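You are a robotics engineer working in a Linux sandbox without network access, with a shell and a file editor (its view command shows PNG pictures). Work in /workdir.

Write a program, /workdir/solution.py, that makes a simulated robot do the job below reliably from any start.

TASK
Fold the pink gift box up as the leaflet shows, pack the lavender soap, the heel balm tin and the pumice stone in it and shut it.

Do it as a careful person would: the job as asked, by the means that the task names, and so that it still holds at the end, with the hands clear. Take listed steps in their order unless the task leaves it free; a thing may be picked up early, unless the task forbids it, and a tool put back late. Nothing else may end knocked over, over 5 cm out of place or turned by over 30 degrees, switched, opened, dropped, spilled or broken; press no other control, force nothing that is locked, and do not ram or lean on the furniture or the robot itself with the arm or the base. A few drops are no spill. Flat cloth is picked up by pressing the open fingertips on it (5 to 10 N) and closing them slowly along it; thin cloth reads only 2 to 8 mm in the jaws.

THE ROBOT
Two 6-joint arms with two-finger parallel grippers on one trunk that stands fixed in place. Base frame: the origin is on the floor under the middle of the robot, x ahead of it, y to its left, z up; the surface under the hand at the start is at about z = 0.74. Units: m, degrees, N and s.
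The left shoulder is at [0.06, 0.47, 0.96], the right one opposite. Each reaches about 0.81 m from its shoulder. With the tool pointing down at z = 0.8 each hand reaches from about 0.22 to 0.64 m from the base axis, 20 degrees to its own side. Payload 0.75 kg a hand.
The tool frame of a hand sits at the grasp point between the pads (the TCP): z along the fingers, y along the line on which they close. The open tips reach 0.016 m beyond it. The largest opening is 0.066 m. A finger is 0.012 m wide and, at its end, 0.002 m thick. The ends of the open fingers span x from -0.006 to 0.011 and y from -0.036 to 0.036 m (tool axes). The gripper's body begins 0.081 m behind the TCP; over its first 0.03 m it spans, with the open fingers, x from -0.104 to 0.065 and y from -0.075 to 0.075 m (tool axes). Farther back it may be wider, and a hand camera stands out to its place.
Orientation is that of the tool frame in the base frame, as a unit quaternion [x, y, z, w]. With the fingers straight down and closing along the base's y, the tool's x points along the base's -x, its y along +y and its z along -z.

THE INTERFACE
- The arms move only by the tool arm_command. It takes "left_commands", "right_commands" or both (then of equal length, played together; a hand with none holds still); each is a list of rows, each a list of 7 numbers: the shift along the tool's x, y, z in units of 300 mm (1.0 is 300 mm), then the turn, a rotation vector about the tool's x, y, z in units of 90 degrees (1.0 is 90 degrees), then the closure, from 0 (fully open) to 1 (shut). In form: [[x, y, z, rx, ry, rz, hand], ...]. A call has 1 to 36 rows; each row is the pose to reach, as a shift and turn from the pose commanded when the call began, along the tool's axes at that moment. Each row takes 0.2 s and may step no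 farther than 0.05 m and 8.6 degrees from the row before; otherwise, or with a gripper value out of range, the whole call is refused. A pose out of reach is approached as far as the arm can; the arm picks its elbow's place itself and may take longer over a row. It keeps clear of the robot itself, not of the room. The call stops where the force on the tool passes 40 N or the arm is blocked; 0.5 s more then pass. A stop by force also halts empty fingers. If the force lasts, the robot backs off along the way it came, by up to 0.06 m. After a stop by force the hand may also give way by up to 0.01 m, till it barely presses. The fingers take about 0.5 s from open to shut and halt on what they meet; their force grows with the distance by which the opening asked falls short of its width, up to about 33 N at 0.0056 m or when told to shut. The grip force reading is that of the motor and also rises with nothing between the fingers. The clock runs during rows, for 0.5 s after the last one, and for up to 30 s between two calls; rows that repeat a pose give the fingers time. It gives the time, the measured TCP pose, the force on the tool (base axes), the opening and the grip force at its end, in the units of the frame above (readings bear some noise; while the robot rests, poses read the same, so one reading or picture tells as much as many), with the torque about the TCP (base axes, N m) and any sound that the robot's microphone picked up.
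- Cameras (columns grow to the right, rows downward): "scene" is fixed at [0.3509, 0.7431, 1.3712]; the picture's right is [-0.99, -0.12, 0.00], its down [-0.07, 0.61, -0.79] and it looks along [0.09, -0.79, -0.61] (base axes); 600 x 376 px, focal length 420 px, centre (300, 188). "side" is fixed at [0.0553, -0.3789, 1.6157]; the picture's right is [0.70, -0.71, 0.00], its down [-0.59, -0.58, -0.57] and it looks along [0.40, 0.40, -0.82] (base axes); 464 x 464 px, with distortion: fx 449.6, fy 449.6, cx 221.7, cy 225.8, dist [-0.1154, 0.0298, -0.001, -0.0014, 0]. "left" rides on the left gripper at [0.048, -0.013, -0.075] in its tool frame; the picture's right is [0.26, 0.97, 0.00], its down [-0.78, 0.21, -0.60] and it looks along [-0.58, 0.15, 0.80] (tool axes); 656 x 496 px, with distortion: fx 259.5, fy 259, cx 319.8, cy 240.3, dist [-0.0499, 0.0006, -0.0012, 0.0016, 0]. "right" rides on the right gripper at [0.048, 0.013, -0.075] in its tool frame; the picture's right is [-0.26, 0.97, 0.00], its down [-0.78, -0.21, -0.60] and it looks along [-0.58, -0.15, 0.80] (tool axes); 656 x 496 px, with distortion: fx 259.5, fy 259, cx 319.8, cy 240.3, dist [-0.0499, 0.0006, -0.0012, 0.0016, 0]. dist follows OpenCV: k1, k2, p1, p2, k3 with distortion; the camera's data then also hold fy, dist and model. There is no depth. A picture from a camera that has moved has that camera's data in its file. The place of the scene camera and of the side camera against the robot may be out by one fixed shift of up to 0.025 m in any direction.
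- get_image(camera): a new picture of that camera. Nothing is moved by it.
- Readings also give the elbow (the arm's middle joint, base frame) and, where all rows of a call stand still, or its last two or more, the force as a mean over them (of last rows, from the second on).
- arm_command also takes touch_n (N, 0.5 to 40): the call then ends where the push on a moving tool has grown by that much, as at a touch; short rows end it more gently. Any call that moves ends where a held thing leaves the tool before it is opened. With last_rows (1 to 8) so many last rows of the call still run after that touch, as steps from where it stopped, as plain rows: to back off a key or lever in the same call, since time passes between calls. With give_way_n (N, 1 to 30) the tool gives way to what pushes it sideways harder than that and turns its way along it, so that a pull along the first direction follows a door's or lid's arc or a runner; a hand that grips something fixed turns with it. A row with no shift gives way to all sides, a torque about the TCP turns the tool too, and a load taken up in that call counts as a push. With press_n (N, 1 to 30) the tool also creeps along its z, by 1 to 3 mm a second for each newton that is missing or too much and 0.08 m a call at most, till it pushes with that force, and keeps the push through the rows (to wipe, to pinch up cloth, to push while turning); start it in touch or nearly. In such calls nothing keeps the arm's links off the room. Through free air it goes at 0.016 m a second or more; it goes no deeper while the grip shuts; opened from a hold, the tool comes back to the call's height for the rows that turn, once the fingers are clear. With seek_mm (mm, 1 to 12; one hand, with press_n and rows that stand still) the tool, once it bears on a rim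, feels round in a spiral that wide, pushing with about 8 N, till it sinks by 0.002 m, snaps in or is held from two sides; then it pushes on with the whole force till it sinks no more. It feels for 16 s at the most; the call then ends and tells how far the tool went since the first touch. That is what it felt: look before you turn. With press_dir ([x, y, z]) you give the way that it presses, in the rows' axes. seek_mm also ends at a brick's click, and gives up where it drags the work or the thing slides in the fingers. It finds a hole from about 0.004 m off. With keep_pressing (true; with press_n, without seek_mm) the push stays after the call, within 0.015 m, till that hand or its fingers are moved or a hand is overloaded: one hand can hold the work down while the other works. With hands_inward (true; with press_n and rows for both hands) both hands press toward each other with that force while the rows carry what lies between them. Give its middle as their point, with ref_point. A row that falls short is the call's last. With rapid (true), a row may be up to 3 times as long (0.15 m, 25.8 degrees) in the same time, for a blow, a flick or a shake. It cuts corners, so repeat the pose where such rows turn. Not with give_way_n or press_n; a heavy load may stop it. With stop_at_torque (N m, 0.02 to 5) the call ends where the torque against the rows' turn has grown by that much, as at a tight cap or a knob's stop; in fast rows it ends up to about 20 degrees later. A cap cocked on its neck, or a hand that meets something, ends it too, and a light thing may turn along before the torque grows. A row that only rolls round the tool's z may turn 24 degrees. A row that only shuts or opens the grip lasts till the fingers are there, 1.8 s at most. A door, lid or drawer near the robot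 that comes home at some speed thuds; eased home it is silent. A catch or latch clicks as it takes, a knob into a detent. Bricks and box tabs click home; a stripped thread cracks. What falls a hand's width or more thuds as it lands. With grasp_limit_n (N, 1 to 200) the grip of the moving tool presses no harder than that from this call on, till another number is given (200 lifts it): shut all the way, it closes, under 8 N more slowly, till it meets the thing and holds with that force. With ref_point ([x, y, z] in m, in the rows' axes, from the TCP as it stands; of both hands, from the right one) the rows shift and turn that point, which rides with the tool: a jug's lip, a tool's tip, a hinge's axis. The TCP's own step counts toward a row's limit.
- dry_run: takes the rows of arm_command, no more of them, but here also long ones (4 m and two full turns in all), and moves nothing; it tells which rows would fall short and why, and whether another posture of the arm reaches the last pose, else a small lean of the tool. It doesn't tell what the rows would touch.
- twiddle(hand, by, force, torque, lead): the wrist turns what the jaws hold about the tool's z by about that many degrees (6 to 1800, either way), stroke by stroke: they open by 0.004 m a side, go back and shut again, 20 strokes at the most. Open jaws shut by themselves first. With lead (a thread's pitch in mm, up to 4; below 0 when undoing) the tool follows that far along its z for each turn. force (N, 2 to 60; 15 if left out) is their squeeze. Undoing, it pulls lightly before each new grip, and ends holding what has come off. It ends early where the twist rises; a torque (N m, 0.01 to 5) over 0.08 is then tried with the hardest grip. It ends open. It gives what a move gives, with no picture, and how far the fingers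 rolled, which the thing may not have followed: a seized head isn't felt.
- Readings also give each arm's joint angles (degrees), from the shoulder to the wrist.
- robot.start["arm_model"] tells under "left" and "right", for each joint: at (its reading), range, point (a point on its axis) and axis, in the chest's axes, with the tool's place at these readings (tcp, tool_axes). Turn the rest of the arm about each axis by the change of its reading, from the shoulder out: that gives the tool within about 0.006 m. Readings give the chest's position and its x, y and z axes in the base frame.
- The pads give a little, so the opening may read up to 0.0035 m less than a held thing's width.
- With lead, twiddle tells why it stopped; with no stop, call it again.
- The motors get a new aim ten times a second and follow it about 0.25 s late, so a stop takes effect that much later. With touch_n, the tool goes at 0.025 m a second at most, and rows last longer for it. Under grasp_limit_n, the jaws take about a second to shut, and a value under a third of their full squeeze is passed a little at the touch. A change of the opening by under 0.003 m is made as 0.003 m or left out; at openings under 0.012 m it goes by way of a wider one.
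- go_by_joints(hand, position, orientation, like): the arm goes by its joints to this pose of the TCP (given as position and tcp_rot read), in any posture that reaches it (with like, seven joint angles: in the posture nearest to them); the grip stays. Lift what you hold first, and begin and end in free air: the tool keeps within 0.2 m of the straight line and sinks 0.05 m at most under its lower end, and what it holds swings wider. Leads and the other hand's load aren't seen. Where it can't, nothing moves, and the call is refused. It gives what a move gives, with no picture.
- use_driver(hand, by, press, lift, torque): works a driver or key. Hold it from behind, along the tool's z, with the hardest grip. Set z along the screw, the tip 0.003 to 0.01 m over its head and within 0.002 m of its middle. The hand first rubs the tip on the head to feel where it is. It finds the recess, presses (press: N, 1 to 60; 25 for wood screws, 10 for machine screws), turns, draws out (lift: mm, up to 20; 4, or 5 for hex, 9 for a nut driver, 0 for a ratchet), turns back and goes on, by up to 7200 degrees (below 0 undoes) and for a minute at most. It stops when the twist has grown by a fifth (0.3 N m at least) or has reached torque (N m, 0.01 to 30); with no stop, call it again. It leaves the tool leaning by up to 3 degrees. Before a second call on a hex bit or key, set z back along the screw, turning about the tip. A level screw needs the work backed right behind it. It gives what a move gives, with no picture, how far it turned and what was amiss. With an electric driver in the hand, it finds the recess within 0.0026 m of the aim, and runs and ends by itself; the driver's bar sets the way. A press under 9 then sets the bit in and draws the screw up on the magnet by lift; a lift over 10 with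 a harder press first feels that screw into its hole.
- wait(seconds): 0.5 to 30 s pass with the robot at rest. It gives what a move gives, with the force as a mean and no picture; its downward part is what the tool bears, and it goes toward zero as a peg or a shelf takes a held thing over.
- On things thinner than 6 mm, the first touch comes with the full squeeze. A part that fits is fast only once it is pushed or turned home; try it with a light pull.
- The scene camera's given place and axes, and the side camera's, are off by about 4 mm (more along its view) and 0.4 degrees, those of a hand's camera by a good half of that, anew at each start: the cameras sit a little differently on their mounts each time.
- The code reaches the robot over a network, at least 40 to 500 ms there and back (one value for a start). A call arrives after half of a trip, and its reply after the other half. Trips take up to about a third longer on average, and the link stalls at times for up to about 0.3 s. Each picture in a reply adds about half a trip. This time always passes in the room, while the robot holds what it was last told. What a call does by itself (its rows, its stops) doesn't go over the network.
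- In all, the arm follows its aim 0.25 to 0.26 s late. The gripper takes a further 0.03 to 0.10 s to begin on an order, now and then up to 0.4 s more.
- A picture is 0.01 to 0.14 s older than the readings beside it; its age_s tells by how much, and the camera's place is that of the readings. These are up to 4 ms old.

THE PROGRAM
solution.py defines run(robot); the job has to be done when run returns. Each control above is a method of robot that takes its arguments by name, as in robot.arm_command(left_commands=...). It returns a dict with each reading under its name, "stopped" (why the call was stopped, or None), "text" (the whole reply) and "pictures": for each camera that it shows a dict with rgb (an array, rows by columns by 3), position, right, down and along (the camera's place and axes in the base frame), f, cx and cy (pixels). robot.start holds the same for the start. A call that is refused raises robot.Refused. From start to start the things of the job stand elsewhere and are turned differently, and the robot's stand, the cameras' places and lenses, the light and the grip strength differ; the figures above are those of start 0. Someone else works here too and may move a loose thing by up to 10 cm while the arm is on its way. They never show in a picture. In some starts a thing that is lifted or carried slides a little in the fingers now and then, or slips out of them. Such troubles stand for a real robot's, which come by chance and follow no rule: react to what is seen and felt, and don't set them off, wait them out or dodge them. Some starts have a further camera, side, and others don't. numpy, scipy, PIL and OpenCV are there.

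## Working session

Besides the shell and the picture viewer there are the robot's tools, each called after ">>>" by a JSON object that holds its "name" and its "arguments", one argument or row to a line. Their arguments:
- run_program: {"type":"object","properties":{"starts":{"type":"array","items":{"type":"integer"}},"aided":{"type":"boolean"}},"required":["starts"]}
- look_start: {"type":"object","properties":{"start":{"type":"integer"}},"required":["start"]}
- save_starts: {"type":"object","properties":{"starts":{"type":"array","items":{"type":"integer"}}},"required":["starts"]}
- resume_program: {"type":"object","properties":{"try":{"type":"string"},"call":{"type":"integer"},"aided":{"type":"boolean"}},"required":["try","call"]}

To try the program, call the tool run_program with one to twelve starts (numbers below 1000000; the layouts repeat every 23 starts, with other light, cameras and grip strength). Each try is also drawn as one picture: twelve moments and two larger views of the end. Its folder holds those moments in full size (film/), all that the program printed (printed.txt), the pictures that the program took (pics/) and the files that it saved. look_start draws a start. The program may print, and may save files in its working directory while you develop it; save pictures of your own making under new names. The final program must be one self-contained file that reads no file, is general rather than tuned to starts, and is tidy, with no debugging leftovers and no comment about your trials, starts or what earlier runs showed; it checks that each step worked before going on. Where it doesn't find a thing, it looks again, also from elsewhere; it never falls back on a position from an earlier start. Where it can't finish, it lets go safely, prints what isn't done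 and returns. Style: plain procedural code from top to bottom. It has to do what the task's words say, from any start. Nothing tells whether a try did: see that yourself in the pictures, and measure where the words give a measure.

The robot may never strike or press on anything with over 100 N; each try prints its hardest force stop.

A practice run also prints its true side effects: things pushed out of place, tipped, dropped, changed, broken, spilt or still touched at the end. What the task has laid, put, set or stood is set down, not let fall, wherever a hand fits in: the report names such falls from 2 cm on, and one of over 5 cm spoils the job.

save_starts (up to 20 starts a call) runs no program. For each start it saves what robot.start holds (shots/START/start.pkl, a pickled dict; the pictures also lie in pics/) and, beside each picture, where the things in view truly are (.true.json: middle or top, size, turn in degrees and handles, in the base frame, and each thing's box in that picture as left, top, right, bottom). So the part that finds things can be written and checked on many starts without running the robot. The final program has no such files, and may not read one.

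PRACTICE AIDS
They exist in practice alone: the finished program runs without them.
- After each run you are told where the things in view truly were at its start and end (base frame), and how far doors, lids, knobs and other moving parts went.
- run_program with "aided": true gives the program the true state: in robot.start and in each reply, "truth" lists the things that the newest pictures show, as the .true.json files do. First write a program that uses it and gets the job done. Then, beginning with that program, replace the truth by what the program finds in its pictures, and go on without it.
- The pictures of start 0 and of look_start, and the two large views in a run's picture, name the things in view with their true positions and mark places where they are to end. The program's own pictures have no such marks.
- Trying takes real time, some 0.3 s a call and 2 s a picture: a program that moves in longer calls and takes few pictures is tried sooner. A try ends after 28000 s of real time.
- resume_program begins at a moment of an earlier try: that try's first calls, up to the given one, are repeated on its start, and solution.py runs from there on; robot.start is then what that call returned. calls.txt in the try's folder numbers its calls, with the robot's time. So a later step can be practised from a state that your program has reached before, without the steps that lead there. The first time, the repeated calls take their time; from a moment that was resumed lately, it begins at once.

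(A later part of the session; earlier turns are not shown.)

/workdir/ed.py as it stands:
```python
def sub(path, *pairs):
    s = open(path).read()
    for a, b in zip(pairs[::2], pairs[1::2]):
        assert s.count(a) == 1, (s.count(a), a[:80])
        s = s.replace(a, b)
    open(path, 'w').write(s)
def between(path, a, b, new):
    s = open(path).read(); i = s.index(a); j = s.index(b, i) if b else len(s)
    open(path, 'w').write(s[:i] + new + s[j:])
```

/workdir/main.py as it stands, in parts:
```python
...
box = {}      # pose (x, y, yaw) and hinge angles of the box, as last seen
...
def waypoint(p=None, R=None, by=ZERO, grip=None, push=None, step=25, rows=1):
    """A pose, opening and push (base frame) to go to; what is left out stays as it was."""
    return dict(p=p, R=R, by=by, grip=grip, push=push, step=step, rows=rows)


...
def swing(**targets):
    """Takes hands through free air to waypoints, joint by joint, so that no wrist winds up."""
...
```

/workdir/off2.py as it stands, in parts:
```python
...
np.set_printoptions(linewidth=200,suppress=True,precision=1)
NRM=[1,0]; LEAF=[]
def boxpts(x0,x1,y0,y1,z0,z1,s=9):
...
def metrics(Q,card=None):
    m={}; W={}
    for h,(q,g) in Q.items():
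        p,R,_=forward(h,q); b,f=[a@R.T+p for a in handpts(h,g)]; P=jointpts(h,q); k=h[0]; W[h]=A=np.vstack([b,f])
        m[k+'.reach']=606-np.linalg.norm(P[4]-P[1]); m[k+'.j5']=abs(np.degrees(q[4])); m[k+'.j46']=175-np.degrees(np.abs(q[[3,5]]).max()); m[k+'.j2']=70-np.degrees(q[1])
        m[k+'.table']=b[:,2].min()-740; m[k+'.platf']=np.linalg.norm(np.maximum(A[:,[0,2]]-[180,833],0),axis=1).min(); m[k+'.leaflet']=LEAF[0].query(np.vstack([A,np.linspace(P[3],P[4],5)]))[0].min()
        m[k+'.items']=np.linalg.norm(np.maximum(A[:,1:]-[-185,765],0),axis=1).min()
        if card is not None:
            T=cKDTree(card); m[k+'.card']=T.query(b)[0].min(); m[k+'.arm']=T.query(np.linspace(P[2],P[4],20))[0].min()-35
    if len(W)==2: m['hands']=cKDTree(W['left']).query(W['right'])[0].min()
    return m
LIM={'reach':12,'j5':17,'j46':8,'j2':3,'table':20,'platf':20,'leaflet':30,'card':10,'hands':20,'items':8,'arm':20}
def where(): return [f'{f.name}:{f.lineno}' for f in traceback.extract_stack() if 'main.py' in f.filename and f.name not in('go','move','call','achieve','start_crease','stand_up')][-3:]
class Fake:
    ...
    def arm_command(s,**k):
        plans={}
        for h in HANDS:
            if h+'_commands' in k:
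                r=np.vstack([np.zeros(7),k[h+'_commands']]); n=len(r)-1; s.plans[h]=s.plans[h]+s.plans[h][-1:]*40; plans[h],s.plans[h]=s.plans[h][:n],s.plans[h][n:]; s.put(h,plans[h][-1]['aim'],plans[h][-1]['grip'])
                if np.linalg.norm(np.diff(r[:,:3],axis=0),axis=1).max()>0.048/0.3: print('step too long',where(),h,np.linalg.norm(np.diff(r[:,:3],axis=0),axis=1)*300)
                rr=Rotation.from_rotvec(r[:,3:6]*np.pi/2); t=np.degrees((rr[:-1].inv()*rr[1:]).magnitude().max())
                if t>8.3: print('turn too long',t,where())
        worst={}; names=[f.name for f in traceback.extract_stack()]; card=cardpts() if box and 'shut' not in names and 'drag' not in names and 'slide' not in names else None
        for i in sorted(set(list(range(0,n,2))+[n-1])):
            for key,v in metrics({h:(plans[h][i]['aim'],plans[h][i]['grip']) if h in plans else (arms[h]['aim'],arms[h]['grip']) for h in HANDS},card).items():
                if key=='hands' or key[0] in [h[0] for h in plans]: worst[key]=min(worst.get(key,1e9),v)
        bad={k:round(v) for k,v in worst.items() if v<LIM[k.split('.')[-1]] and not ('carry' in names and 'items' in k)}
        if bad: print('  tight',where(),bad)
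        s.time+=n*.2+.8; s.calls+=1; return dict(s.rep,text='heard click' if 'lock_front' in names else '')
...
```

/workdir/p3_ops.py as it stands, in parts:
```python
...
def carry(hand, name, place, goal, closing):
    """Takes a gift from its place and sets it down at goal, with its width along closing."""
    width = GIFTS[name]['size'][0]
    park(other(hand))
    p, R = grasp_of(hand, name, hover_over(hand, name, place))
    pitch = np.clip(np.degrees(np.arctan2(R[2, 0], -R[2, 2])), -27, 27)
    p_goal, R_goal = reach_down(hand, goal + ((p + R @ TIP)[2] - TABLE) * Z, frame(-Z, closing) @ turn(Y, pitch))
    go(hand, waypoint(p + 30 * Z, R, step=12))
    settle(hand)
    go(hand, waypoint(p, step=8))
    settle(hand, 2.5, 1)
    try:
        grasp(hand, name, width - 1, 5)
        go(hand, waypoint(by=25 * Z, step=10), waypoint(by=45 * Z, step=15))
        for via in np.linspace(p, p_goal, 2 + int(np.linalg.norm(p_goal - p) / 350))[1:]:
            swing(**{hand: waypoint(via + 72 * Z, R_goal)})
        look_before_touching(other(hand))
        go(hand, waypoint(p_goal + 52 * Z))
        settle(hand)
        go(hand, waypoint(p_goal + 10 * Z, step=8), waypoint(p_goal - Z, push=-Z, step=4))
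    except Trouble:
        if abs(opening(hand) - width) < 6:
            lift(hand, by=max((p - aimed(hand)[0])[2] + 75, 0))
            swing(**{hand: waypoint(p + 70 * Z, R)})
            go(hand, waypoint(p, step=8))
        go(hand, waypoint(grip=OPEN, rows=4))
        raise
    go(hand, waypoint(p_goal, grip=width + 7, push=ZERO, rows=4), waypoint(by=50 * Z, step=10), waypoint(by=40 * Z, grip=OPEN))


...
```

```bash
cd /workdir && ./L 050 170 | grep -E "^===|!!|STOP|^END|^S[0-9]|TXT" | cut -c1-150
```

```text
=== 050_start17
S1 call 35 t=69 real=111 starting the crease of the far side
S2 call 79 t=162 real=274 folding the far side
S3 call 112 t=231 real=391 starting the crease of the near side
S4 call 130 t=277 real=465 folding the near side
S5 call 148 t=322 real=528 folding the back ears in
S6 call 174 t=399 real=695 folding the front ears in
S7 call 211 t=499 real=862 starting the crease of the front wall
S8 call 229 t=540 real=932 raising the front wall
S9 call 247 t=581 real=1002 locking the inner wall
 STOP 261 fold_front/lock_front stopped in row 4 (right hand): the held thing left the tool
 TXT 265 fold_front/lock_front heard: click, click
S10 call 276 t=646 real=1120 starting the crease of the far wing
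S11 call 305 t=713 real=1232 starting the crease of the near wing
S12 call 323 t=756 real=1311 starting the crease of the flap
S13 call 341 t=804 real=1401 folding the near wing
S14 call 359 t=848 real=1474 folding the far wing
S15 call 377 t=893 real=1549 folding the flap
S16 call 394 t=934 real=1624 starting the crease of the back wall
S17 call 413 t=981 real=1717 packing the heel balm tin
S18 call 433 t=1015 real=1771 packing the pumice stone
S19 call 453 t=1054 real=1830 packing the lavender soap
S20 call 476 t=1097 real=1897 shutting the lid
!! The box is folded, packed and shut.
END t=1185 real=2101 fw=89 wt=90 iw=89 bw=90 lid=93 flap=86 ns=90 nfe=90 nbe=90 nw=91 fs=90 ffe=90 fbe=90 fw=97 heel [-48.9 -17.6 15] pumi [43.1 -17.9
=== 050_start18
S1 call 38 t=59 real=96 starting the crease of the far side
S2 call 71 t=112 real=205 folding the far side
S3 call 94 t=154 real=286 starting the crease of the near side
S4 call 124 t=204 real=375 folding the near side
S5 call 143 t=242 real=431 folding the back ears in
S6 call 169 t=306 real=547 folding the front ears in
S7 call 207 t=390 real=716 starting the crease of the front wall
S8 call 225 t=423 real=773 raising the front wall
S9 call 242 t=455 real=827 locking the inner wall
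 STOP 256 fold_front/lock_front stopped in row 4 (right hand): the held thing left the tool
 TXT 260 fold_front/lock_front heard: click, click
S10 call 272 t=508 real=930 starting the crease of the far wing
S11 call 301 t=560 real=1016 starting the crease of the near wing
S12 call 320 t=595 real=1079 starting the crease of the flap
S13 call 338 t=633 real=1157 folding the near wing
S14 call 357 t=670 real=1220 folding the far wing
S15 call 376 t=707 real=1285 folding the flap
S16 call 394 t=742 real=1345 starting the crease of the back wall
S17 call 414 t=780 real=1423 packing the heel balm tin
S18 call 438 t=809 real=1466 packing the pumice stone
S19 call 460 t=838 real=1510 packing the lavender soap
S20 call 487 t=872 real=1562 shutting the lid
!! The box is folded, packed and shut.
END t=946 real=1745 fw=89 wt=92 iw=87 bw=87 lid=93 flap=87 ns=90 nfe=90 nbe=90 nw=89 fs=90 ffe=90 fbe=90 fw=93 heel [-45.9 -19.5 15] pumi [46.1 -20.2 
=== 050_start21
S1 call 33 t=52 real=89 setting the heel balm tin aside
S2 call 77 t=110 real=187 setting the pumice stone aside
 STOP 93 set_aside/carry stopped in row 6 (right hand): the held thing left the tool
!! setting the pumice stone aside: stopped in row 6 (right hand): the held thing left the tool
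S3 call 143 t=184 real=304 starting the crease of the far side
S4 call 198 t=265 real=444 folding the far side
S5 call 232 t=318 real=530 starting the crease of the near side
S6 call 250 t=355 real=599 folding the near side
S7 call 269 t=391 real=671 folding the back ears in
S8 call 295 t=457 real=804 folding the front ears in
S9 call 332 t=542 real=955 starting the crease of the front wall
S10 call 363 t=593 real=1044 raising the front wall
S11 call 380 t=625 real=1099 locking the inner wall
 STOP 395 fold_front/lock_front stopped in row 4 (right hand): the held thing left the tool
 TXT 401 fold_front/lock_front heard: click, click
S12 call 413 t=681 real=1212 starting the crease of the far wing
S13 call 442 t=732 real=1306 starting the crease of the near wing
S14 call 461 t=766 real=1372 starting the crease of the flap
S15 call 480 t=806 real=1450 folding the near wing
S16 call 500 t=842 real=1516 folding the far wing
S17 call 519 t=879 real=1582 folding the flap
S18 call 537 t=912 real=1644 starting the crease of the back wall
S19 call 556 t=951 real=1729 packing the heel balm tin
 TXT 580 carry/swing heard: thud
!! packing the heel balm tin: the box is not seen clearly
!! Looking again: the box is not seen clearly
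!! Looking again: the box is not seen clearly
!! Looking again: the box is not seen clearly
!! Stopped at: the box cannot be made out. Not done: packing the gifts, shutting the box
END t=1013 real=1838 fw=89 wt=94 iw=85 bw=17 lid=-1 flap=69 ns=90 nfe=90 nbe=84 nw=92 fs=90 ffe=90 fbe=85 fw=96 heel [-111.8 499.4 12] pumi [259 -290.
=== 050_start3
S1 call 44 t=68 real=112 setting the heel balm tin aside
S2 call 72 t=100 real=171 setting the pumice stone aside
S3 call 107 t=140 real=240 setting the lavender soap aside
S4 call 146 t=198 real=335 starting the crease of the far side
S5 call 189 t=266 real=458 folding the far side
S6 call 223 t=320 real=550 starting the crease of the near side
S7 call 241 t=356 real=623 folding the near side
S8 call 259 t=391 real=691 folding the back ears in
S9 call 285 t=458 real=823 folding the front ears in
S10 call 322 t=540 real=976 starting the crease of the front wall
S11 call 340 t=573 real=1037 raising the front wall
S12 call 357 t=604 real=1090 locking the inner wall
 TXT 379 fold_front/lock_front heard: click, click
S13 call 387 t=658 real=1200 starting the crease of the far wing
S14 call 416 t=709 real=1292 starting the crease of the near wing
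S15 call 435 t=743 real=1358 starting the crease of the flap
S16 call 454 t=782 real=1433 folding the near wing
S17 call 472 t=817 real=1495 folding the far wing
S18 call 491 t=853 real=1558 folding the flap
S19 call 509 t=887 real=1622 starting the crease of the back wall
S20 call 528 t=926 real=1703 packing the heel balm tin
S21 call 550 t=952 real=1747 packing the pumice stone
S22 call 574 t=980 real=1796 packing the lavender soap
 TXT 596 carry/swing heard: thud, thud, thud
!! packing the lavender soap: the box is not seen clearly
!! Looking again: the box is not seen clearly
!! Looking again: the box is not seen clearly
!! Looking again: the box is not seen clearly
!! Stopped at: the box cannot be made out. Not done: packing the gifts, shutting the box
END t=1049 real=1932 fw=89 wt=84 iw=95 bw=17 lid=-1 flap=70 ns=90 nfe=90 nbe=85 nw=90 fs=90 ffe=90 fbe=84 fw=96 heel [-374.3 -664.3 -713] pumi [-407.6
```

```bash
cd /workdir && ./S 050_start21 2 'carry|hover_over|swing|settle|grasp|lift|back_off' 150 | grep -v "park" | head -60; ./S 050_start21 19 'carry|hover_over|swing|settle|grasp' 150 | head -22;  ./S 050_start3 22 'carry|hover_over|swing|settle|grasp' 150 | head -22
```

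```text
S2 call 77 t=110 real=187 setting the pumice stone aside
 gifts 38 right pumi [0.3 -5.7 -1.5]
.79 r [-145.5 -439 212.6] [-0.3 -3.3 -1.8] [-12.5 -4 -3.2] w=66.0/0 [350 180 48]
.79 l [74.7 36.9 224.5] [-0.4 0.1 0.1] [-4.8 4 -1.2] w=65.7/0 [350 180 48]
.81 r [-190 -386.5 215.9] [1 0.4 1.6] [11.2 4.7 1.3] w=66.0/0 [350 180 48]
.81 l [74.7 36.9 224.5] [-0.4 0.1 0.1] [-6.1 3.3 -1] w=65.7/0 [350 180 48]
.83 l [74.7 36.9 224.5] [-0.4 0.1 0.1] [-6 3.7 -1.6] w=65.7/0 [350 180 48]
.84 r [-63 -261.5 102] [-1.7 5.6 1.2] [-12.3 -11 -1.1] w=66.0/0 [350 180 48]
.85 r [-63 -260.7 63.6] [-2.2 6.2 2.9] [1 0.7 3.1] w=66.0/0 [350 180 48]
.86 r [-63.4 -269.6 62.7] [4 -0.3 2] [0.2 -0.1 -2.1] w=66.0/0 [350 180 48]
 gifts 41 right pumi [1 -4 -1.7]
.88 r [-64.4 -270.6 41.1] [3.3 -3.5 0.4] [1.6 1.9 2.4] w=66.0/0 [350 180 48]
.89 r [-64.8 -264.4 39.9] [-1.4 0.5 -0.8] [5.9 6.5 -0.7] w=66.0/0 [350 180 48]
.90 r [-66 -263.2 8.9] [-3 0.5 -1.9] [-4.4 -4.3 2.2] w=66.0/0 [350 180 48]
.91 r [-63.7 -265.4 11] [0.1 0.6 0.2] [-9.7 -9 2.7] w=66.0/0 [350 180 48]
.92 r [-63.8 -265.9 11.1] [0.3 0.1 0.3] [-10.6 -10 2.7] w=40.6/23 [350 180 48]
 STOP 93 set_aside/carry stopped in row 6 (right hand): the held thing left the tool
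.94 r [-64 -267.3 64.9] [1.3 1 0.2] [4.5 4.9 0.1] w=66.0/0 [350 180 48]
!! setting the pumice stone aside: stopped in row 6 (right hand): the held thing left the tool
.95 l [75.1 36.3 224.4] [0 0 0] [3 -0.5 0] w=65.7/0 [350 180 48]
.96 r [-70.6 -266.5 132.1] [-0.8 -0.4 -1.9] [-0.9 -1.1 -5.2] w=66.0/0 [350 180 48]
.97 l [74.7 37.7 224.3] [-1 0.6 -0.1] [-2.2 2.2 -0.7] w=65.7/0 [350 180 48]
.97 r [-269.6 -290.6 221.9] [1.6 -1.8 -2.4] [7 4.8 1.1] w=66.0/0 [350 180 48]
 2 survey [354.8 177 46.7] [4.8 -3 -1.3] 303/1.00 
 gifts 45 right
 gifts 46 left pumi [-1 -3.4 3.8]
 gifts 47 right
 gifts 48 left pumi [-1.2 -3.8 3.7]
.107 r [-139.4 -435.9 213] [1.9 3.2 -1.4] [-14.6 -4.9 -4.3] w=66.0/0 [350 180 48]
.107 l [74.8 36.8 224.9] [-0.2 0 0.5] [-4.6 1.8 -1.8] w=65.7/0 [350 180 48]
.109 r [-189.5 -385 213.9] [0.4 1.7 -0.4] [11.1 3.9 2] w=66.0/0 [350 180 48]
.109 l [74.8 36.8 225] [-0.2 0 0.6] [-4.9 2.3 -1.8] w=65.7/0 [350 180 48]
.111 l [74.8 36.8 225] [-0.2 0 0.6] [-5.2 1.9 -1.7] w=65.7/0 [350 180 48]
.112 r [-62.8 -261.1 100.3] [-2.1 3 -0.5] [-12.1 -11.3 -0.7] w=66.0/0 [350 180 48]
.113 r [-62.1 -262.6 61.4] [-0.5 2.6 0.7] [1.1 1.6 2.5] w=66.0/0 [350 180 48]
.114 r [-64.1 -264.6 59.2] [-0.4 -0.3 -1.5] [13.1 12.3 -2.6] w=66.0/0 [350 180 48]
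 gifts 51 right pumi [1.2 -3.3 0.4]
.116 r [-115.8 -232.8 98.3] [-1.5 -0.6 0.3] [10.5 10.6 -1.2] w=66.0/0 [350 180 48]
.117 r [-114.9 -233.1 59.2] [-0.8 -0.4 1.2] [0.6 1 2.1] w=66.0/0 [350 180 48]
 gifts 52 right pumi [1 -2.7 -0.2]
.119 r [-116.1 -233.5 37.2] [-1 -1.9 -0.8] [-3.1 -3.7 1.8] w=66.0/0 [350 180 48]
.120 r [-114.4 -233.9 38.4] [0.5 -1 0.4] [-7.7 -9.8 0.9] w=66.0/0 [350 180 48]
.121 r [-111.1 -233.7 9.1] [2.5 1.4 1.1] [2 1.6 2.8] w=66.0/0 [350 180 48]
.122 r [-114.6 -233.2 7.4] [-0.1 -0.6 -0.6] [-2 -3.1 2.1] w=66.0/0 [350 180 48]
.123 r [-115.5 -232.4 4.6] [-1.3 -0.7 -3.4] [2.4 2.5 1.2] w=39.7/23 [350 180 48]
.124 r [-115.3 -231.8 76.7] [-1.6 -0.2 -1.3] [-0.5 -0.2 -4.8] w=40.3/1 [350 180 48]
.125 r [-108.9 -466.5 79.5] [-0.5 -2.2 -2.9] [-12.4 -5.5 0.7] w=39.7/22 [350 180 48]
 3 [354.4 177.6 46.7] [4.4 -2.4 -1.3] 247/1.00 
.128 r [-108.4 -467.4 62.3] [0.2 -1.9 -0.1] [2.3 1.4 1.9] w=39.7/22 [350 180 48]
.129 r [-108.8 -467.1 7.8] [-0.2 -1.9 -1.5] [-2.4 -0.3 5.5] w=39.7/23 [350 180 48]
.130 r [-109.2 -467 99.3] [-0.6 -2.1 -1.1] [-1.4 0.7 -4.1] w=66.0/0 [350 180 48]
.131 l [74.5 36 225] [-0.2 -0.1 0.6] [-5.3 2.1 -1.2] w=65.7/0 [350 180 48]
.131 r [-268.4 -289.6 224.6] [1.5 0.4 0.3] [7.2 3.5 0.5] w=66.0/0 [350 180 48]
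 4 survey [354.8 177 46.7] [4.8 -3 -1.3] 305/1.00 
 gifts 58 right pumi [-4.8 -6.6 -0.3]
 gifts 59 right pumi [-4.8 -6.6 -0.3]
 gifts 60 left
.138 r [-404.3 -303 215.6] [3.4 1.7 1.3] [4.9 3.7 0.2] w=66.0/0 [350 180 48]
.138 l [74.7 36.7 225] [-0.2 -0.1 0.6] [-5.6 2.3 -1.1] w=65.7/0 [350 180 48]
 gifts 61 right pumi [-6.4 -8 3.5]
S19 call 556 t=951 real=1729 packing the heel balm tin
 gifts 215 right pumi [-5 -7.1 -1.1]
 gifts 216 left
.559 r [-130.8 -335.3 215.1] [0.8 2.8 0.8] [5 3.5 1.5] w=66.0/0 [416 18 2]
.559 l [-33.3 243.7 225.2] [-0 0.5 0.8] [4.9 -3.4 0.9] w=66.0/0 [416 18 2]
 gifts 217 right pumi [-5.7 -7.6 5]
.561 r [42.4 -171.6 214] [0.2 0.6 -0.3] [-8.7 -6.2 -2.7] w=66.0/0 [416 18 2]
.561 l [-33.3 243.9 225.2] [-0 0.7 0.8] [6.4 -3.1 -0.4] w=66.0/0 [416 18 2]
 gifts 218 right pumi [-4.8 -5.9 -1.5]
.563 l [37.8 114.9 214.1] [-1 3.4 -0.3] [-7.3 6.1 -1.6] w=66.0/0 [416 18 2]
.563 r [-42.3 -227.6 227.9] [1.8 2.5 3.6] [6.6 6.1 1] w=66.0/0 [416 18 2]
 gifts 219 left lave [10.9 -9.1 3.6]
.565 l [-82.4 502.7 215.6] [-0.2 -1.7 1.3] [5 0.1 -0.2] w=66.0/0 [416 18 2]
.565 r [-42.4 -227.5 227.9] [1.7 2.6 3.6] [7 5.6 1.1] w=66.0/0 [416 18 2]
 gifts 220 left pumi [-239 435.9 11] heel [8.5 1.9 -71]
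.567 r [-42.4 -227.6 227.9] [1.7 2.5 3.6] [5.5 6 1.5] w=66.0/0 [416 18 2]
.568 l [-104.1 499 97.2] [-0.8 -0.1 -0.8] [0.9 1.3 2.7] w=66.0/0 [416 18 2]
.569 l [-102.1 499.5 59.6] [1.2 0.4 1.6] [1.4 2.3 2.8] w=66.0/0 [416 18 2]
 gifts 221 left heel [8 0.9 -4.8]
.571 l [-103.8 497.7 38.7] [0.1 -0.4 0.7] [1.9 1.5 2.8] w=66.0/0 [416 18 2]
.572 l [-103.6 497.1 8.4] [0.2 -1 0.5] [0.6 -0.7 2.5] w=66.0/0 [416 18 2]
.573 l [-104.2 497 7.6] [-0.4 -1.1 -0.4] [-1.6 -0.8 3.5] w=48.4/23 [416 18 2]
S22 call 574 t=980 real=1796 packing the lavender soap
 gifts 223 right pumi [-0.8 1.5 -1.2]
 gifts 224 left pumi [-2.6 -2.5 -13.6]
.577 r [-86.9 -293.5 215.5] [2 0.8 1.2] [4.3 3.2 3.2] w=66.0/0 [383 -31 1]
.577 l [-2.8 288.4 225.5] [-1.7 -0.3 1.2] [7 -3.4 0.6] w=65.7/0 [383 -31 1]
 gifts 225 right heel [1.2 9.2 50.9]
.579 r [80 -125.9 213.9] [-1.7 -0.7 -0.5] [-8.8 -6.6 -1.9] w=66.0/0 [383 -31 1]
.579 l [-2.8 288.5 225.5] [-1.6 -0.2 1.2] [5.5 -3.9 0.5] w=65.7/0 [383 -31 1]
 gifts 226 right pumi [0.9 -0.7 0.9]
.581 l [73.1 158.4 214.1] [-0.2 0.1 -0.2] [-7.6 6 -1.6] w=65.7/0 [383 -31 1]
.581 r [-3.3 -183 226.6] [0.1 1.8 2.3] [7.5 5.7 2.1] w=66.0/0 [383 -31 1]
 gifts 227 left
.583 l [-54.4 547.6 216.8] [0.4 -1.3 2.5] [5.3 -0.4 0.6] w=65.7/0 [383 -31 1]
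.583 r [-3.3 -183.1 226.6] [0.1 1.7 2.3] [5.9 5.6 1.3] w=66.0/0 [383 -31 1]
 gifts 228 left lave [3.9 -2.2 -0.6]
.585 r [-3.3 -183.1 226.6] [0.1 1.7 2.3] [6.3 4.7 0.4] w=66.0/0 [383 -31 1]
.586 l [-75.7 540 99.1] [0.7 0.8 1.1] [0.3 1.1 2.8] w=65.7/0 [383 -31 1]
.587 l [-75.6 539.5 60.6] [0.8 0.4 2.6] [0.8 0.1 2.6] w=65.7/0 [383 -31 1]
.588 l [-75.9 539.6 58.1] [0.5 0.5 0.1] [0.5 1.3 2.7] w=65.7/0 [383 -31 1]
 gifts 229 left lave [2.7 -2.1 0.1]
.590 l [-76.7 539.7 39.9] [1 0.5 1.9] [0.6 1.8 2] w=65.7/0 [383 -31 1]
.591 l [-77.3 539.6 38.5] [0.4 0.4 0.5] [0.6 0.9 2.2] w=65.7/0 [383 -31 1]
```

```bash
cd /workdir && python3 - <<'E'
from ed import *
sub('p3_ops.py',"""        for via in np.linspace(p, p_goal, 2 + int(np.linalg.norm(p_goal - p) / 350))[1:]:
            swing(**{hand: waypoint(via + 72 * Z, R_goal)})
""","""        if max(p[1], p_goal[1]) > box['pose'][1] + 200:    # the way leads over the lid
            swing(**{hand: waypoint((p + p_goal) / 2 + 150 * Z, R_goal)})
        swing(**{hand: waypoint(p_goal + 72 * Z, R_goal)})
""")
s=open('off2.py').read()
s=s.replace("T=cKDTree(card); m[k+'.card']=T.query(b)[0].min();","T=cKDTree(card); m[k+'.card']=T.query(A if 'swing' in [f.name for f in traceback.extract_stack()] and SW[0] in (h,'both') else b)[0].min();")
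s=s.replace("NRM=[1,0];","NRM=[1,0]; SW=[0];")
s=s.replace("        worst={};","        SW[0]='both' if len(plans)==2 else list(plans)[0]\n        worst={};")
s=s.replace("'card':10","'card':18")
open('off2.py','w').write(s)
E
./mk 99 None "['']"; (python3 off2.py 21 > o21.txt 2>&1 & python3 off2.py 3 > o3.txt 2>&1 & wait); for f in o21 o3; do sed -e "s/'run:[0-9]*', //" $f.txt | cut -c1-170 | grep -E "leaflet|card|carr|Stop|Trace|Error|reach"; echo; done
```

```text
  tight ['carry:1237', 'hover_over:1222', 'swing:404'] {'l.leaflet': 25}
    carried left [304.  512.   59.3] tilt 0.0 [  0.   0. -57.]
    carried right [ 600.  -224.   -20.5] tilt 8.0 [  4.7   1.2 -56.8]
  tight ['fold_lid:1451', 'rock:1000', 'lift:433'] {'l.card': 2}
    carried left [371.9  -3.9   0. ] tilt 0.0 [  0.  -0. -57.]
    carried right [459.9  -4.9   0. ] tilt 4.0 [  8.    6.  -56.1]
  tight ['pack_gifts:1456', 'pack:1290', 'carry:1253'] {'l.card': 14}
  tight ['pack_gifts:1456', 'pack:1290', 'carry:1261'] {'l.card': 14}
    carried left [417.9  49.1   0. ] tilt 38.0 [ 25.9  -0.  -50.8]

    carried right [ 536.  -220.   -22.3] tilt 30.0 [ 21.3  -8.8 -52.1]
    carried right [ 596.  -284.   -25.5] tilt 6.0 [  1.3  -0.6 -57. ]
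  tight ['carry:1237', 'hover_over:1222', 'swing:404'] {'l.leaflet': 20}
    carried left [304.  512.   59.3] tilt 28.0 [ 12.9  21.7 -51.1]
  tight ['fold_lid:1451', 'rock:1000', 'lift:433'] {'l.card': 2}
    carried right [336.3 -54.7   0. ] tilt 0.0 [  0.   0. -57.]
    carried right [424.3 -55.7   0. ] tilt 0.0 [  0.   0. -57.]
    carried left [382.3  -1.7   0. ] tilt 0.0 [  0.  -0. -57.]
```

>>> {"name": "run_program", "arguments": {
  "starts": [44,49,42,45,50,53,61,47,48,51,59,43],
  "aided": true
}}

```text
start 44: the program ran to its end; ended at 477 s after 306 calls; force stops 0; side effects: none; picture: runs/051_start44/film.png
truly, at the start (base frame, m): pink gift box middle [0.35, 0.18, 0.741], turned 48.0 degrees; lavender soap middle [0.659, 0.107, 0.752], turned -21.0 degrees; pink gift box inside top [0.349, 0.181, 0.743], turned 48.0 degrees; heel balm tin middle [0.574, 0.221, 0.752], turned -49.0 degrees; pumice stone middle [0.503, -0.048, 0.751], turned -38.0 degrees; pink gift box right back ear middle [0.354, 0.333, 0.741], turned to 0.0 degrees (shut 90.0, open 0.0); pink gift box right side middle [0.428, 0.265, 0.741], turned to 0.0 degrees (shut 90.0, open 0.0); pink gift box left front ear middle [0.348, 0.025, 0.741], turned to -0.0 degrees (shut 90.0, open 0.0); pink gift box back wall middle [0.276, 0.248, 0.741], turned to -0.0 degrees (shut 90.0, open 0.0); pink gift box right lid wing middle [0.274, 0.392, 0.741], turned to 0.0 degrees (shut 90.0, open 0.0); pink gift box right front ear middle [0.504, 0.196, 0.741], turned to -0.0 degrees (shut 90.0, open 0.0); pink gift box lid middle [0.205, 0.312, 0.741], turned to 0.0 degrees (shut 90.0, open 0.0); pink gift box left side middle [0.272, 0.094, 0.741], turned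 to 0.0 degrees (shut 90.0, open 0.0); pink gift box inner wall middle [0.464, 0.075, 0.741], turned to 0.0 degrees (shut 90.0, open 0.0); pink gift box wall top middle [0.445, 0.093, 0.741], turned to -0.0 degrees (shut 90.0, open 0.0); pink gift box front wall middle [0.424, 0.112, 0.741], turned to -0.0 degrees (shut 90.0, open 0.0)
truly, at the end (base frame, m): pink gift box middle [0.403, 0.016, 0.742], turned 1.0 degrees; lavender soap middle [0.659, 0.107, 0.752], turned -21.0 degrees; pink gift box inside top [0.403, 0.017, 0.743], turned 1.0 degrees; heel balm tin middle [0.297, 0.513, 0.752], turned -11.0 degrees; pumice stone middle [0.62, -0.216, 0.751], turned -20.0 degrees; pink gift box lid flap middle [0.399, 0.303, 0.742], turned to 0.1 degrees (shut 90.0, open 0.0); pink gift box lid middle [0.4, 0.212, 0.742], turned to -1.0 degrees (shut 90.0, open 0.0); pink gift box inner wall middle [0.406, -0.139, 0.742], turned to -0.0 degrees (shut 90.0, open 0.0); pink gift box left lid wing middle [0.295, 0.213, 0.742], turned to 1.4 degrees (shut 90.0, open 0.0); pink gift box wall top middle [0.405, -0.112, 0.742], turned to 0.3 degrees (shut 90.0, open 0.0); pink gift box left front ear middle [0.298, -0.084, 0.766], turned to -31.3 degrees (shut 90.0, open 0.0); pink gift box front wall middle [0.405, -0.085, 0.742], turned to -0.0 degrees (shut 90.0, open 0.0); pink gift box right lid wing middle [0.505, 0.217, 0.742], turned to 1.3 degrees (shut 90.0, open 0.0); pink gift box left back ear middle [0.296, 0.11, 0.766], turned to -31.3 degrees (shut 90.0, open 0.0); pink gift box right front ear middle [0.502, -0.085, 0.765], turned to -7.4 degrees (shut 90.0, open 0.0); pink gift box back wall middle [0.402, 0.116, 0.742], turned to 0.8 degrees (shut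 90.0, open 0.0)
truly, parts that move: pink gift box right back ear turns from 90 (shut) to 0 (open) degrees: 0 at the start, -20.5 to 148.3 on the way, 85.8 at the end; pink gift box right side turns from 90 (shut) to 0 (open) degrees: 0 at the start, 0 to 143.6 on the way, 84.8 at the end; pink gift box left front ear turns from 90 (shut) to 0 (open) degrees: -0 at the start, -60.1 to -0 on the way, -31.3 at the end; pink gift box back wall turns from 90 (shut) to 0 (open) degrees: -0 at the start, -0 to 9 on the way, 0.8 at the end; pink gift box right lid wing turns from 90 (shut) to 0 (open) degrees: 0 at the start, 0 to 4.1 on the way, 1.3 at the end; pink gift box right front ear turns from 90 (shut) to 0 (open) degrees: -0 at the start, -20.5 to -0 on the way, -7.4 at the end; pink gift box lid turns from 90 (shut) to 0 (open) degrees: 0 at the start, -1 to 1.7 on the way, -1 at the end; pink gift box left side turns from 90 (shut) to 0 (open) degrees: 0 at the start, 0 to 155.1 on the way, 90.6 at the end
folding the back ears in: the left hand cannot reach [293. 120. 866.]
folding the back ears in: the left hand cannot reach [294. 121. 866.]
folding the back ears in: the left hand cannot reach [294. 121. 866.]
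folding the back ears in: the left hand cannot reach [294. 121. 866.]
folding the back ears in: the left hand cannot reach [294. 121. 866.]
Stopped at: folding the back ears in. Not done: folding the ears, folding the front wall, folding the lid, packing the gifts, shutting the box

start 49: the program ran to its end; ended at 1178 s after 695 calls; force stops 0; side effects: none; picture: runs/051_start49/film.png
truly, at the start (base frame, m): pink gift box middle [0.343, 0.138, 0.741], turned 72.0 degrees; lavender soap middle [0.598, 0.068, 0.752], turned -15.0 degrees; pink gift box inside top [0.342, 0.138, 0.743], turned 72.0 degrees; heel balm tin middle [0.581, -0.033, 0.752], turned -48.0 degrees; pumice stone middle [0.543, -0.108, 0.751], turned -39.0 degrees; pink gift box left front ear middle [0.405, -0.004, 0.741], turned to -0.0 degrees (shut 90.0, open 0.0); pink gift box left side middle [0.307, 0.028, 0.741], turned to 0.0 degrees (shut 90.0, open 0.0); pink gift box left back ear middle [0.212, 0.059, 0.741], turned to 0.0 degrees (shut 90.0, open 0.0); pink gift box back wall middle [0.247, 0.169, 0.741], turned to -0.0 degrees (shut 90.0, open 0.0); pink gift box front wall middle [0.439, 0.106, 0.741], turned to -0.0 degrees (shut 90.0, open 0.0); pink gift box right side middle [0.379, 0.248, 0.741], turned to 0.0 degrees (shut 90.0, open 0.0); pink gift box wall top middle [0.465, 0.098, 0.741], turned to -0.0 degrees (shut 90.0, open 0.0); pink gift box right back ear middle [0.284, 0.279, 0.741], turned to 0.0 degrees (shut 90.0, open 0.0); pink gift box inner wall middle [0.491, 0.09, 0.741], turned to -0.0 degrees (shut 90.0, open 0.0); pink gift box lid middle [0.157, 0.199, 0.741], turned to -0.0 degrees (shut 90.0, open 0.0);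 pink gift box right front ear middle [0.476, 0.216, 0.741], turned to -0.0 degrees (shut 90.0, open 0.0)
truly, at the end (base frame, m): pink gift box middle [0.385, -0.022, 0.741], turned 0.0 degrees; lavender soap middle [0.383, 0.013, 0.755], turned -179.0 degrees; pink gift box inside top [0.385, -0.02, 0.743], turned 0.0 degrees; heel balm tin middle [0.336, -0.044, 0.755], turned -60.0 degrees; pumice stone middle [0.429, -0.045, 0.754], turned 0.0 degrees; pink gift box wall top middle [0.385, -0.095, 0.79], turned to 83.4 degrees (shut 90.0, open 0.0); pink gift box front wall middle [0.385, -0.099, 0.766], turned to 89.4 degrees (shut 90.0, open 0.0); pink gift box inner wall middle [0.385, -0.092, 0.767], turned to 95.6 degrees (shut 90.0, open 0.0); pink gift box lid flap middle [0.385, -0.087, 0.767], turned to 85.9 degrees (shut 90.0, open 0.0); pink gift box left front ear middle [0.323, -0.096, 0.765], turned to 89.6 degrees (shut 90.0, open 0.0); pink gift box right front ear middle [0.448, -0.095, 0.766], turned to 89.6 degrees (shut 90.0, open 0.0); pink gift box lid middle [0.384, -0.015, 0.788], turned to 93.8 degrees (shut 90.0, open 0.0); pink gift box back wall middle [0.384, 0.056, 0.766], turned to 87.5 degrees (shut 90.0, open 0.0); pink gift box left lid wing middle [0.299, -0.018, 0.77], turned to 93.4 degrees (shut 90.0, open 0.0); pink gift box right lid wing middle [0.47, -0.017, 0.77], turned to 95.8 degrees (shut 90.0, open 0.0); pink gift box left side middle [0.293, -0.023, 0.766], turned to 90.2 degrees (shut 90.0, open 0.0)
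truly, parts that move: pink gift box left front ear turns from 90 (shut) to 0 (open) degrees: -0 at the start, -27.9 to 148.3 on the way, 89.6 at the end; pink gift box left side turns from 90 (shut) to 0 (open) degrees: 0 at the start, 0 to 146.5 on the way, 90.2 at the end; pink gift box left back ear turns from 90 (shut) to 0 (open) degrees: 0 at the start, -27.9 to 147.7 on the way, 90 at the end; pink gift box back wall turns from 90 (shut) to 0 (open) degrees: -0 at the start, -2.7 to 90.5 on the way, 87.5 at the end; pink gift box front wall turns from 90 (shut) to 0 (open) degrees: -0 at the start, -0.1 to 90.8 on the way, 89.4 at the end; pink gift box right side turns from 90 (shut) to 0 (open) degrees: 0 at the start, 0 to 144.7 on the way, 89.6 at the end; pink gift box wall top turns from 90 (shut) to 0 (open) degrees: -0 at the start, -0 to 97.4 on the way, 83.4 at the end; pink gift box right back ear turns from 90 (shut) to 0 (open) degrees: 0 at the start, -23.5 to 146.5 on the way, 90 at the end
The box is folded, packed and shut.

start 42: the program ran to its end; ended at 1083 s after 530 calls; force stops 0; side effects: none; picture: runs/051_start42/film.png
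truly, at the start (base frame, m): pink gift box middle [0.446, -0.008, 0.741], turned 26.0 degrees; lavender soap middle [0.604, -0.228, 0.752], turned -95.0 degrees; pink gift box inside top [0.445, -0.007, 0.743], turned 26.0 degrees; heel balm tin middle [0.487, -0.266, 0.752], turned -78.0 degrees; pumice stone middle [0.327, -0.323, 0.751], turned -77.0 degrees; pink gift box left side middle [0.341, -0.058, 0.741], turned to 0.0 degrees (shut 90.0, open 0.0); pink gift box left back ear middle [0.298, 0.032, 0.741], turned to 0.0 degrees (shut 90.0, open 0.0); pink gift box back wall middle [0.402, 0.083, 0.741], turned to -0.0 degrees (shut 90.0, open 0.0); pink gift box left lid wing middle [0.264, 0.126, 0.741], turned to 0.0 degrees (shut 90.0, open 0.0); pink gift box left front ear middle [0.386, -0.151, 0.741], turned to -0.0 degrees (shut 90.0, open 0.0); pink gift box lid middle [0.36, 0.169, 0.741], turned to 0.0 degrees (shut 90.0, open 0.0); pink gift box front wall middle [0.489, -0.099, 0.741], turned to -0.0 degrees (shut 90.0, open 0.0); pink gift box wall top middle [0.501, -0.124, 0.741], turned to -0.0 degrees (shut 90.0, open 0.0); pink gift box right side middle [0.55, 0.042, 0.741], turned to 0.0 degrees (shut 90.0, open 0.0); pink gift box right back ear middle [0.506, 0.132, 0.741], turned to 0.0 degrees (shut 90.0, open 0.0); pink gift box inner wall middle [0.513, -0.148, 0.741], turned to 0.0 degrees (shut 90.0, open 0.0)
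truly, at the end (base frame, m): pink gift box middle [0.381, -0.029, 0.741], turned 0.0 degrees; lavender soap middle [0.387, 0.001, 0.755], turned -5.0 degrees; pink gift box inside top [0.381, -0.027, 0.743], turned 0.0 degrees; heel balm tin middle [0.335, -0.05, 0.755], turned -78.0 degrees; pumice stone middle [0.422, -0.052, 0.754], turned 0.0 degrees; pink gift box wall top middle [0.38, -0.102, 0.789], turned to 91.1 degrees (shut 90.0, open 0.0); pink gift box front wall middle [0.38, -0.106, 0.766], turned to 89.4 degrees (shut 90.0, open 0.0); pink gift box lid flap middle [0.38, -0.094, 0.769], turned to 86.6 degrees (shut 90.0, open 0.0); pink gift box inner wall middle [0.38, -0.098, 0.766], turned to 88.1 degrees (shut 90.0, open 0.0); pink gift box right front ear middle [0.443, -0.102, 0.766], turned to 89.6 degrees (shut 90.0, open 0.0); pink gift box left front ear middle [0.318, -0.102, 0.766], turned to 89.6 degrees (shut 90.0, open 0.0); pink gift box lid middle [0.381, -0.022, 0.789], turned to 93.0 degrees (shut 90.0, open 0.0); pink gift box right lid wing middle [0.466, -0.025, 0.771], turned to 96.8 degrees (shut 90.0, open 0.0); pink gift box right side middle [0.472, -0.029, 0.766], turned to 89.8 degrees (shut 90.0, open 0.0); pink gift box left lid wing middle [0.294, -0.024, 0.771], turned to 91.7 degrees (shut 90.0, open 0.0); pink gift box back wall middle [0.381, 0.049, 0.766], turned to 87.4 degrees (shut 90.0, open 0.0)
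truly, parts that move: pink gift box left side turns from 90 (shut) to 0 (open) degrees: 0 at the start, -0.1 to 146.7 on the way, 89.6 at the end; pink gift box left back ear turns from 90 (shut) to 0 (open) degrees: 0 at the start, -27.9 to 148.2 on the way, 90 at the end; pink gift box back wall turns from 90 (shut) to 0 (open) degrees: -0 at the start, -1.1 to 90.5 on the way, 87.4 at the end; pink gift box left lid wing turns from 90 (shut) to 0 (open) degrees: 0 at the start, 0 to 155.9 on the way, 91.7 at the end; pink gift box left front ear turns from 90 (shut) to 0 (open) degrees: -0 at the start, -27.9 to 148.3 on the way, 89.6 at the end; pink gift box lid turns from 90 (shut) to 0 (open) degrees: 0 at the start, -1.8 to 93 on the way, 93 at the end; pink gift box front wall turns from 90 (shut) to 0 (open) degrees: -0 at the start, -0 to 90.9 on the way, 89.4 at the end; pink gift box wall top turns from 90 (shut) to 0 (open) degrees: -0 at the start, -0 to 99 on the way, 91.1 at the end
The box is folded, packed and shut.

start 45: the program ran to its end; ended at 1008 s after 505 calls; force stops 0; side effects: none; picture: runs/051_start45/film.png
truly, at the start (base frame, m): pink gift box middle [0.404, 0.026, 0.741], turned -9.0 degrees; lavender soap middle [0.577, -0.302, 0.752], turned -63.0 degrees; pink gift box inside top [0.404, 0.028, 0.743], turned -9.0 degrees; heel balm tin middle [0.478, -0.222, 0.752], turned -87.0 degrees; pumice stone middle [0.372, -0.285, 0.751], turned -115.0 degrees; pink gift box left side middle [0.29, 0.045, 0.741], turned to 0.0 degrees (shut 90.0, open 0.0); pink gift box back wall middle [0.421, 0.125, 0.741], turned to -0.0 degrees (shut 90.0, open 0.0); pink gift box left back ear middle [0.307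, 0.144, 0.741], turned to 0.0 degrees (shut 90.0, open 0.0); pink gift box front wall middle [0.388, -0.074, 0.741], turned to -0.0 degrees (shut 90.0, open 0.0); pink gift box left front ear middle [0.273, -0.056, 0.741], turned to -0.0 degrees (shut 90.0, open 0.0); pink gift box wall top middle [0.383, -0.101, 0.741], turned to -0.0 degrees (shut 90.0, open 0.0); pink gift box right side middle [0.518, 0.007, 0.741], turned to 0.0 degrees (shut 90.0, open 0.0); pink gift box inner wall middle [0.379, -0.127, 0.741], turned to 0.0 degrees (shut 90.0, open 0.0); pink gift box right back ear middle [0.534, 0.106, 0.741], turned to 0.0 degrees (shut 90.0, open 0.0); pink gift box lid middle [0.436, 0.22, 0.741], turned to 0.0 degrees (shut 90.0, open 0.0); pink gift box left lid wing middle [0.333, 0.24, 0.741], turned to 0.0 degrees (shut 90.0, open 0.0)
truly, at the end (base frame, m): pink gift box middle [0.381, -0.033, 0.741], turned 1.0 degrees; lavender soap middle [0.378, -0.001, 0.755], turned 1.0 degrees; pink gift box inside top [0.381, -0.031, 0.743], turned 1.0 degrees; heel balm tin middle [0.332, -0.056, 0.755], turned -85.0 degrees; pumice stone middle [0.424, -0.056, 0.754], turned -5.0 degrees; pink gift box wall top middle [0.383, -0.107, 0.789], turned to 90.8 degrees (shut 90.0, open 0.0); pink gift box front wall middle [0.383, -0.11, 0.766], turned to 89.4 degrees (shut 90.0, open 0.0); pink gift box inner wall middle [0.383, -0.103, 0.766], turned to 88.3 degrees (shut 90.0, open 0.0); pink gift box lid flap middle [0.383, -0.098, 0.765], turned to 85.3 degrees (shut 90.0, open 0.0); pink gift box left front ear middle [0.32, -0.108, 0.766], turned to 89.6 degrees (shut 90.0, open 0.0); pink gift box right front ear middle [0.445, -0.105, 0.766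], turned to 89.6 degrees (shut 90.0, open 0.0); pink gift box lid middle [0.381, -0.026, 0.787], turned to 94.3 degrees (shut 90.0, open 0.0); pink gift box left lid wing middle [0.294, -0.031, 0.769], turned to 91.0 degrees (shut 90.0, open 0.0); pink gift box right lid wing middle [0.465, -0.026, 0.769], turned to 98.0 degrees (shut 90.0, open 0.0); pink gift box left side middle [0.289, -0.035, 0.766], turned to 89.6 degrees (shut 90.0, open 0.0); pink gift box right side middle [0.473, -0.031, 0.766], turned to 89.6 degrees (shut 90.0, open 0.0)
truly, parts that move: pink gift box left side turns from 90 (shut) to 0 (open) degrees: 0 at the start, 0 to 146.9 on the way, 89.6 at the end; pink gift box back wall turns from 90 (shut) to 0 (open) degrees: -0 at the start, -0.6 to 90.5 on the way, 90.5 at the end; pink gift box left back ear turns from 90 (shut) to 0 (open) degrees: 0 at the start, -28.5 to 148.5 on the way, 90 at the end; pink gift box front wall turns from 90 (shut) to 0 (open) degrees: -0 at the start, -0.1 to 90.8 on the way, 89.4 at the end; pink gift box left front ear turns from 90 (shut) to 0 (open) degrees: -0 at the start, -28.6 to 147.8 on the way, 89.6 at the end; pink gift box wall top turns from 90 (shut) to 0 (open) degrees: -0 at the start, -0 to 98.4 on the way, 90.8 at the end; pink gift box right side turns from 90 (shut) to 0 (open) degrees: 0 at the start, 0 to 144 on the way, 89.6 at the end; pink gift box inner wall turns from 90 (shut) to 0 (open) degrees: 0 at the start, 0 to 108.7 on the way, 88.3 at the end
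The box is folded, packed and shut.

start 50: the program ran to its end; ended at 978 s after 499 calls; force stops 0; side effects: none; picture: runs/051_start50/film.png
truly, at the start (base frame, m): pink gift box middle [0.399, -0.016, 0.741], turned -34.0 degrees; lavender soap middle [0.517, -0.238, 0.752], turned -80.0 degrees; pink gift box inside top [0.4, -0.014, 0.743], turned -34.0 degrees; heel balm tin middle [0.441, -0.274, 0.752], turned -69.0 degrees; pumice stone middle [0.301, -0.301, 0.751], turned -128.0 degrees; pink gift box left side middle [0.303, 0.048, 0.741], turned to 0.0 degrees (shut 90.0, open 0.0); pink gift box left back ear middle [0.358, 0.132, 0.741], turned to 0.0 degrees (shut 90.0, open 0.0); pink gift box back wall middle [0.455, 0.068, 0.741], turned to -0.0 degrees (shut 90.0, open 0.0); pink gift box left front ear middle [0.246, -0.037, 0.741], turned to -0.0 degrees (shut 90.0, open 0.0); pink gift box front wall middle [0.343, -0.1, 0.741], turned to -0.0 degrees (shut 90.0, open 0.0); pink gift box wall top middle [0.328, -0.123, 0.741], turned to -0.0 degrees (shut 90.0, open 0.0); pink gift box right side middle [0.495, -0.08, 0.741], turned to 0.0 degrees (shut 90.0, open 0.0); pink gift box inner wall middle [0.313, -0.145, 0.741], turned to 0.0 degrees (shut 90.0, open 0.0); pink gift box left lid wing middle [0.422, 0.209, 0.741], turned to 0.0 degrees (shut 90.0, open 0.0); pink gift box lid middle [0.508, 0.148, 0.741], turned to 0.0 degrees (shut 90.0, open 0.0); pink gift box right back ear middle [0.551, 0.004, 0.741], turned to 0.0 degrees (shut 90.0, open 0.0)
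truly, at the end (base frame, m): pink gift box middle [0.383, -0.028, 0.741], turned 0.0 degrees; lavender soap middle [0.382, 0.004, 0.755], turned 0.0 degrees; pink gift box inside top [0.383, -0.027, 0.743], turned 0.0 degrees; heel balm tin middle [0.336, -0.051, 0.755], turned -70.0 degrees; pumice stone middle [0.425, -0.051, 0.754], turned -180.0 degrees; pink gift box wall top middle [0.383, -0.102, 0.79], turned to 89.2 degrees (shut 90.0, open 0.0); pink gift box front wall middle [0.383, -0.105, 0.766], turned to 89.4 degrees (shut 90.0, open 0.0); pink gift box inner wall middle [0.383, -0.098, 0.766], turned to 90.0 degrees (shut 90.0, open 0.0); pink gift box lid flap middle [0.383, -0.094, 0.767], turned to 85.9 degrees (shut 90.0, open 0.0); pink gift box right front ear middle [0.446, -0.102, 0.766], turned to 89.6 degrees (shut 90.0, open 0.0); pink gift box left front ear middle [0.321, -0.102, 0.766], turned to 89.6 degrees (shut 90.0, open 0.0); pink gift box lid middle [0.383, -0.021, 0.788], turned to 93.8 degrees (shut 90.0, open 0.0); pink gift box right lid wing middle [0.468, -0.024, 0.77], turned to 96.0 degrees (shut 90.0, open 0.0); pink gift box back wall middle [0.382, 0.049, 0.766], turned to 87.5 degrees (shut 90.0, open 0.0); pink gift box right side middle [0.474, -0.028, 0.766], turned to 89.7 degrees (shut 90.0, open 0.0); pink gift box left lid wing middle [0.297, -0.024, 0.77], turned to 94.9 degrees (shut 90.0, open 0.0)
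truly, parts that move: pink gift box left side turns from 90 (shut) to 0 (open) degrees: 0 at the start, 0 to 146.7 on the way, 89.7 at the end; pink gift box left back ear turns from 90 (shut) to 0 (open) degrees: 0 at the start, -27.9 to 148 on the way, 90 at the end; pink gift box back wall turns from 90 (shut) to 0 (open) degrees: -0 at the start, -1.8 to 90.5 on the way, 87.5 at the end; pink gift box left front ear turns from 90 (shut) to 0 (open) degrees: -0 at the start, -27.9 to 148.2 on the way, 89.6 at the end; pink gift box front wall turns from 90 (shut) to 0 (open) degrees: -0 at the start, -0 to 90.7 on the way, 89.4 at the end; pink gift box wall top turns from 90 (shut) to 0 (open) degrees: -0 at the start, -0 to 98.8 on the way, 89.2 at the end; pink gift box right side turns from 90 (shut) to 0 (open) degrees: 0 at the start, 0 to 141.5 on the way, 89.7 at the end; pink gift box inner wall turns from 90 (shut) to 0 (open) degrees: 0 at the start, 0 to 107.1 on the way, 90 at the end
The box is folded, packed and shut.

start 53: the program ran to its end; ended at 981 s after 516 calls; force stops 0; side effects: none; picture: runs/051_start53/film.png
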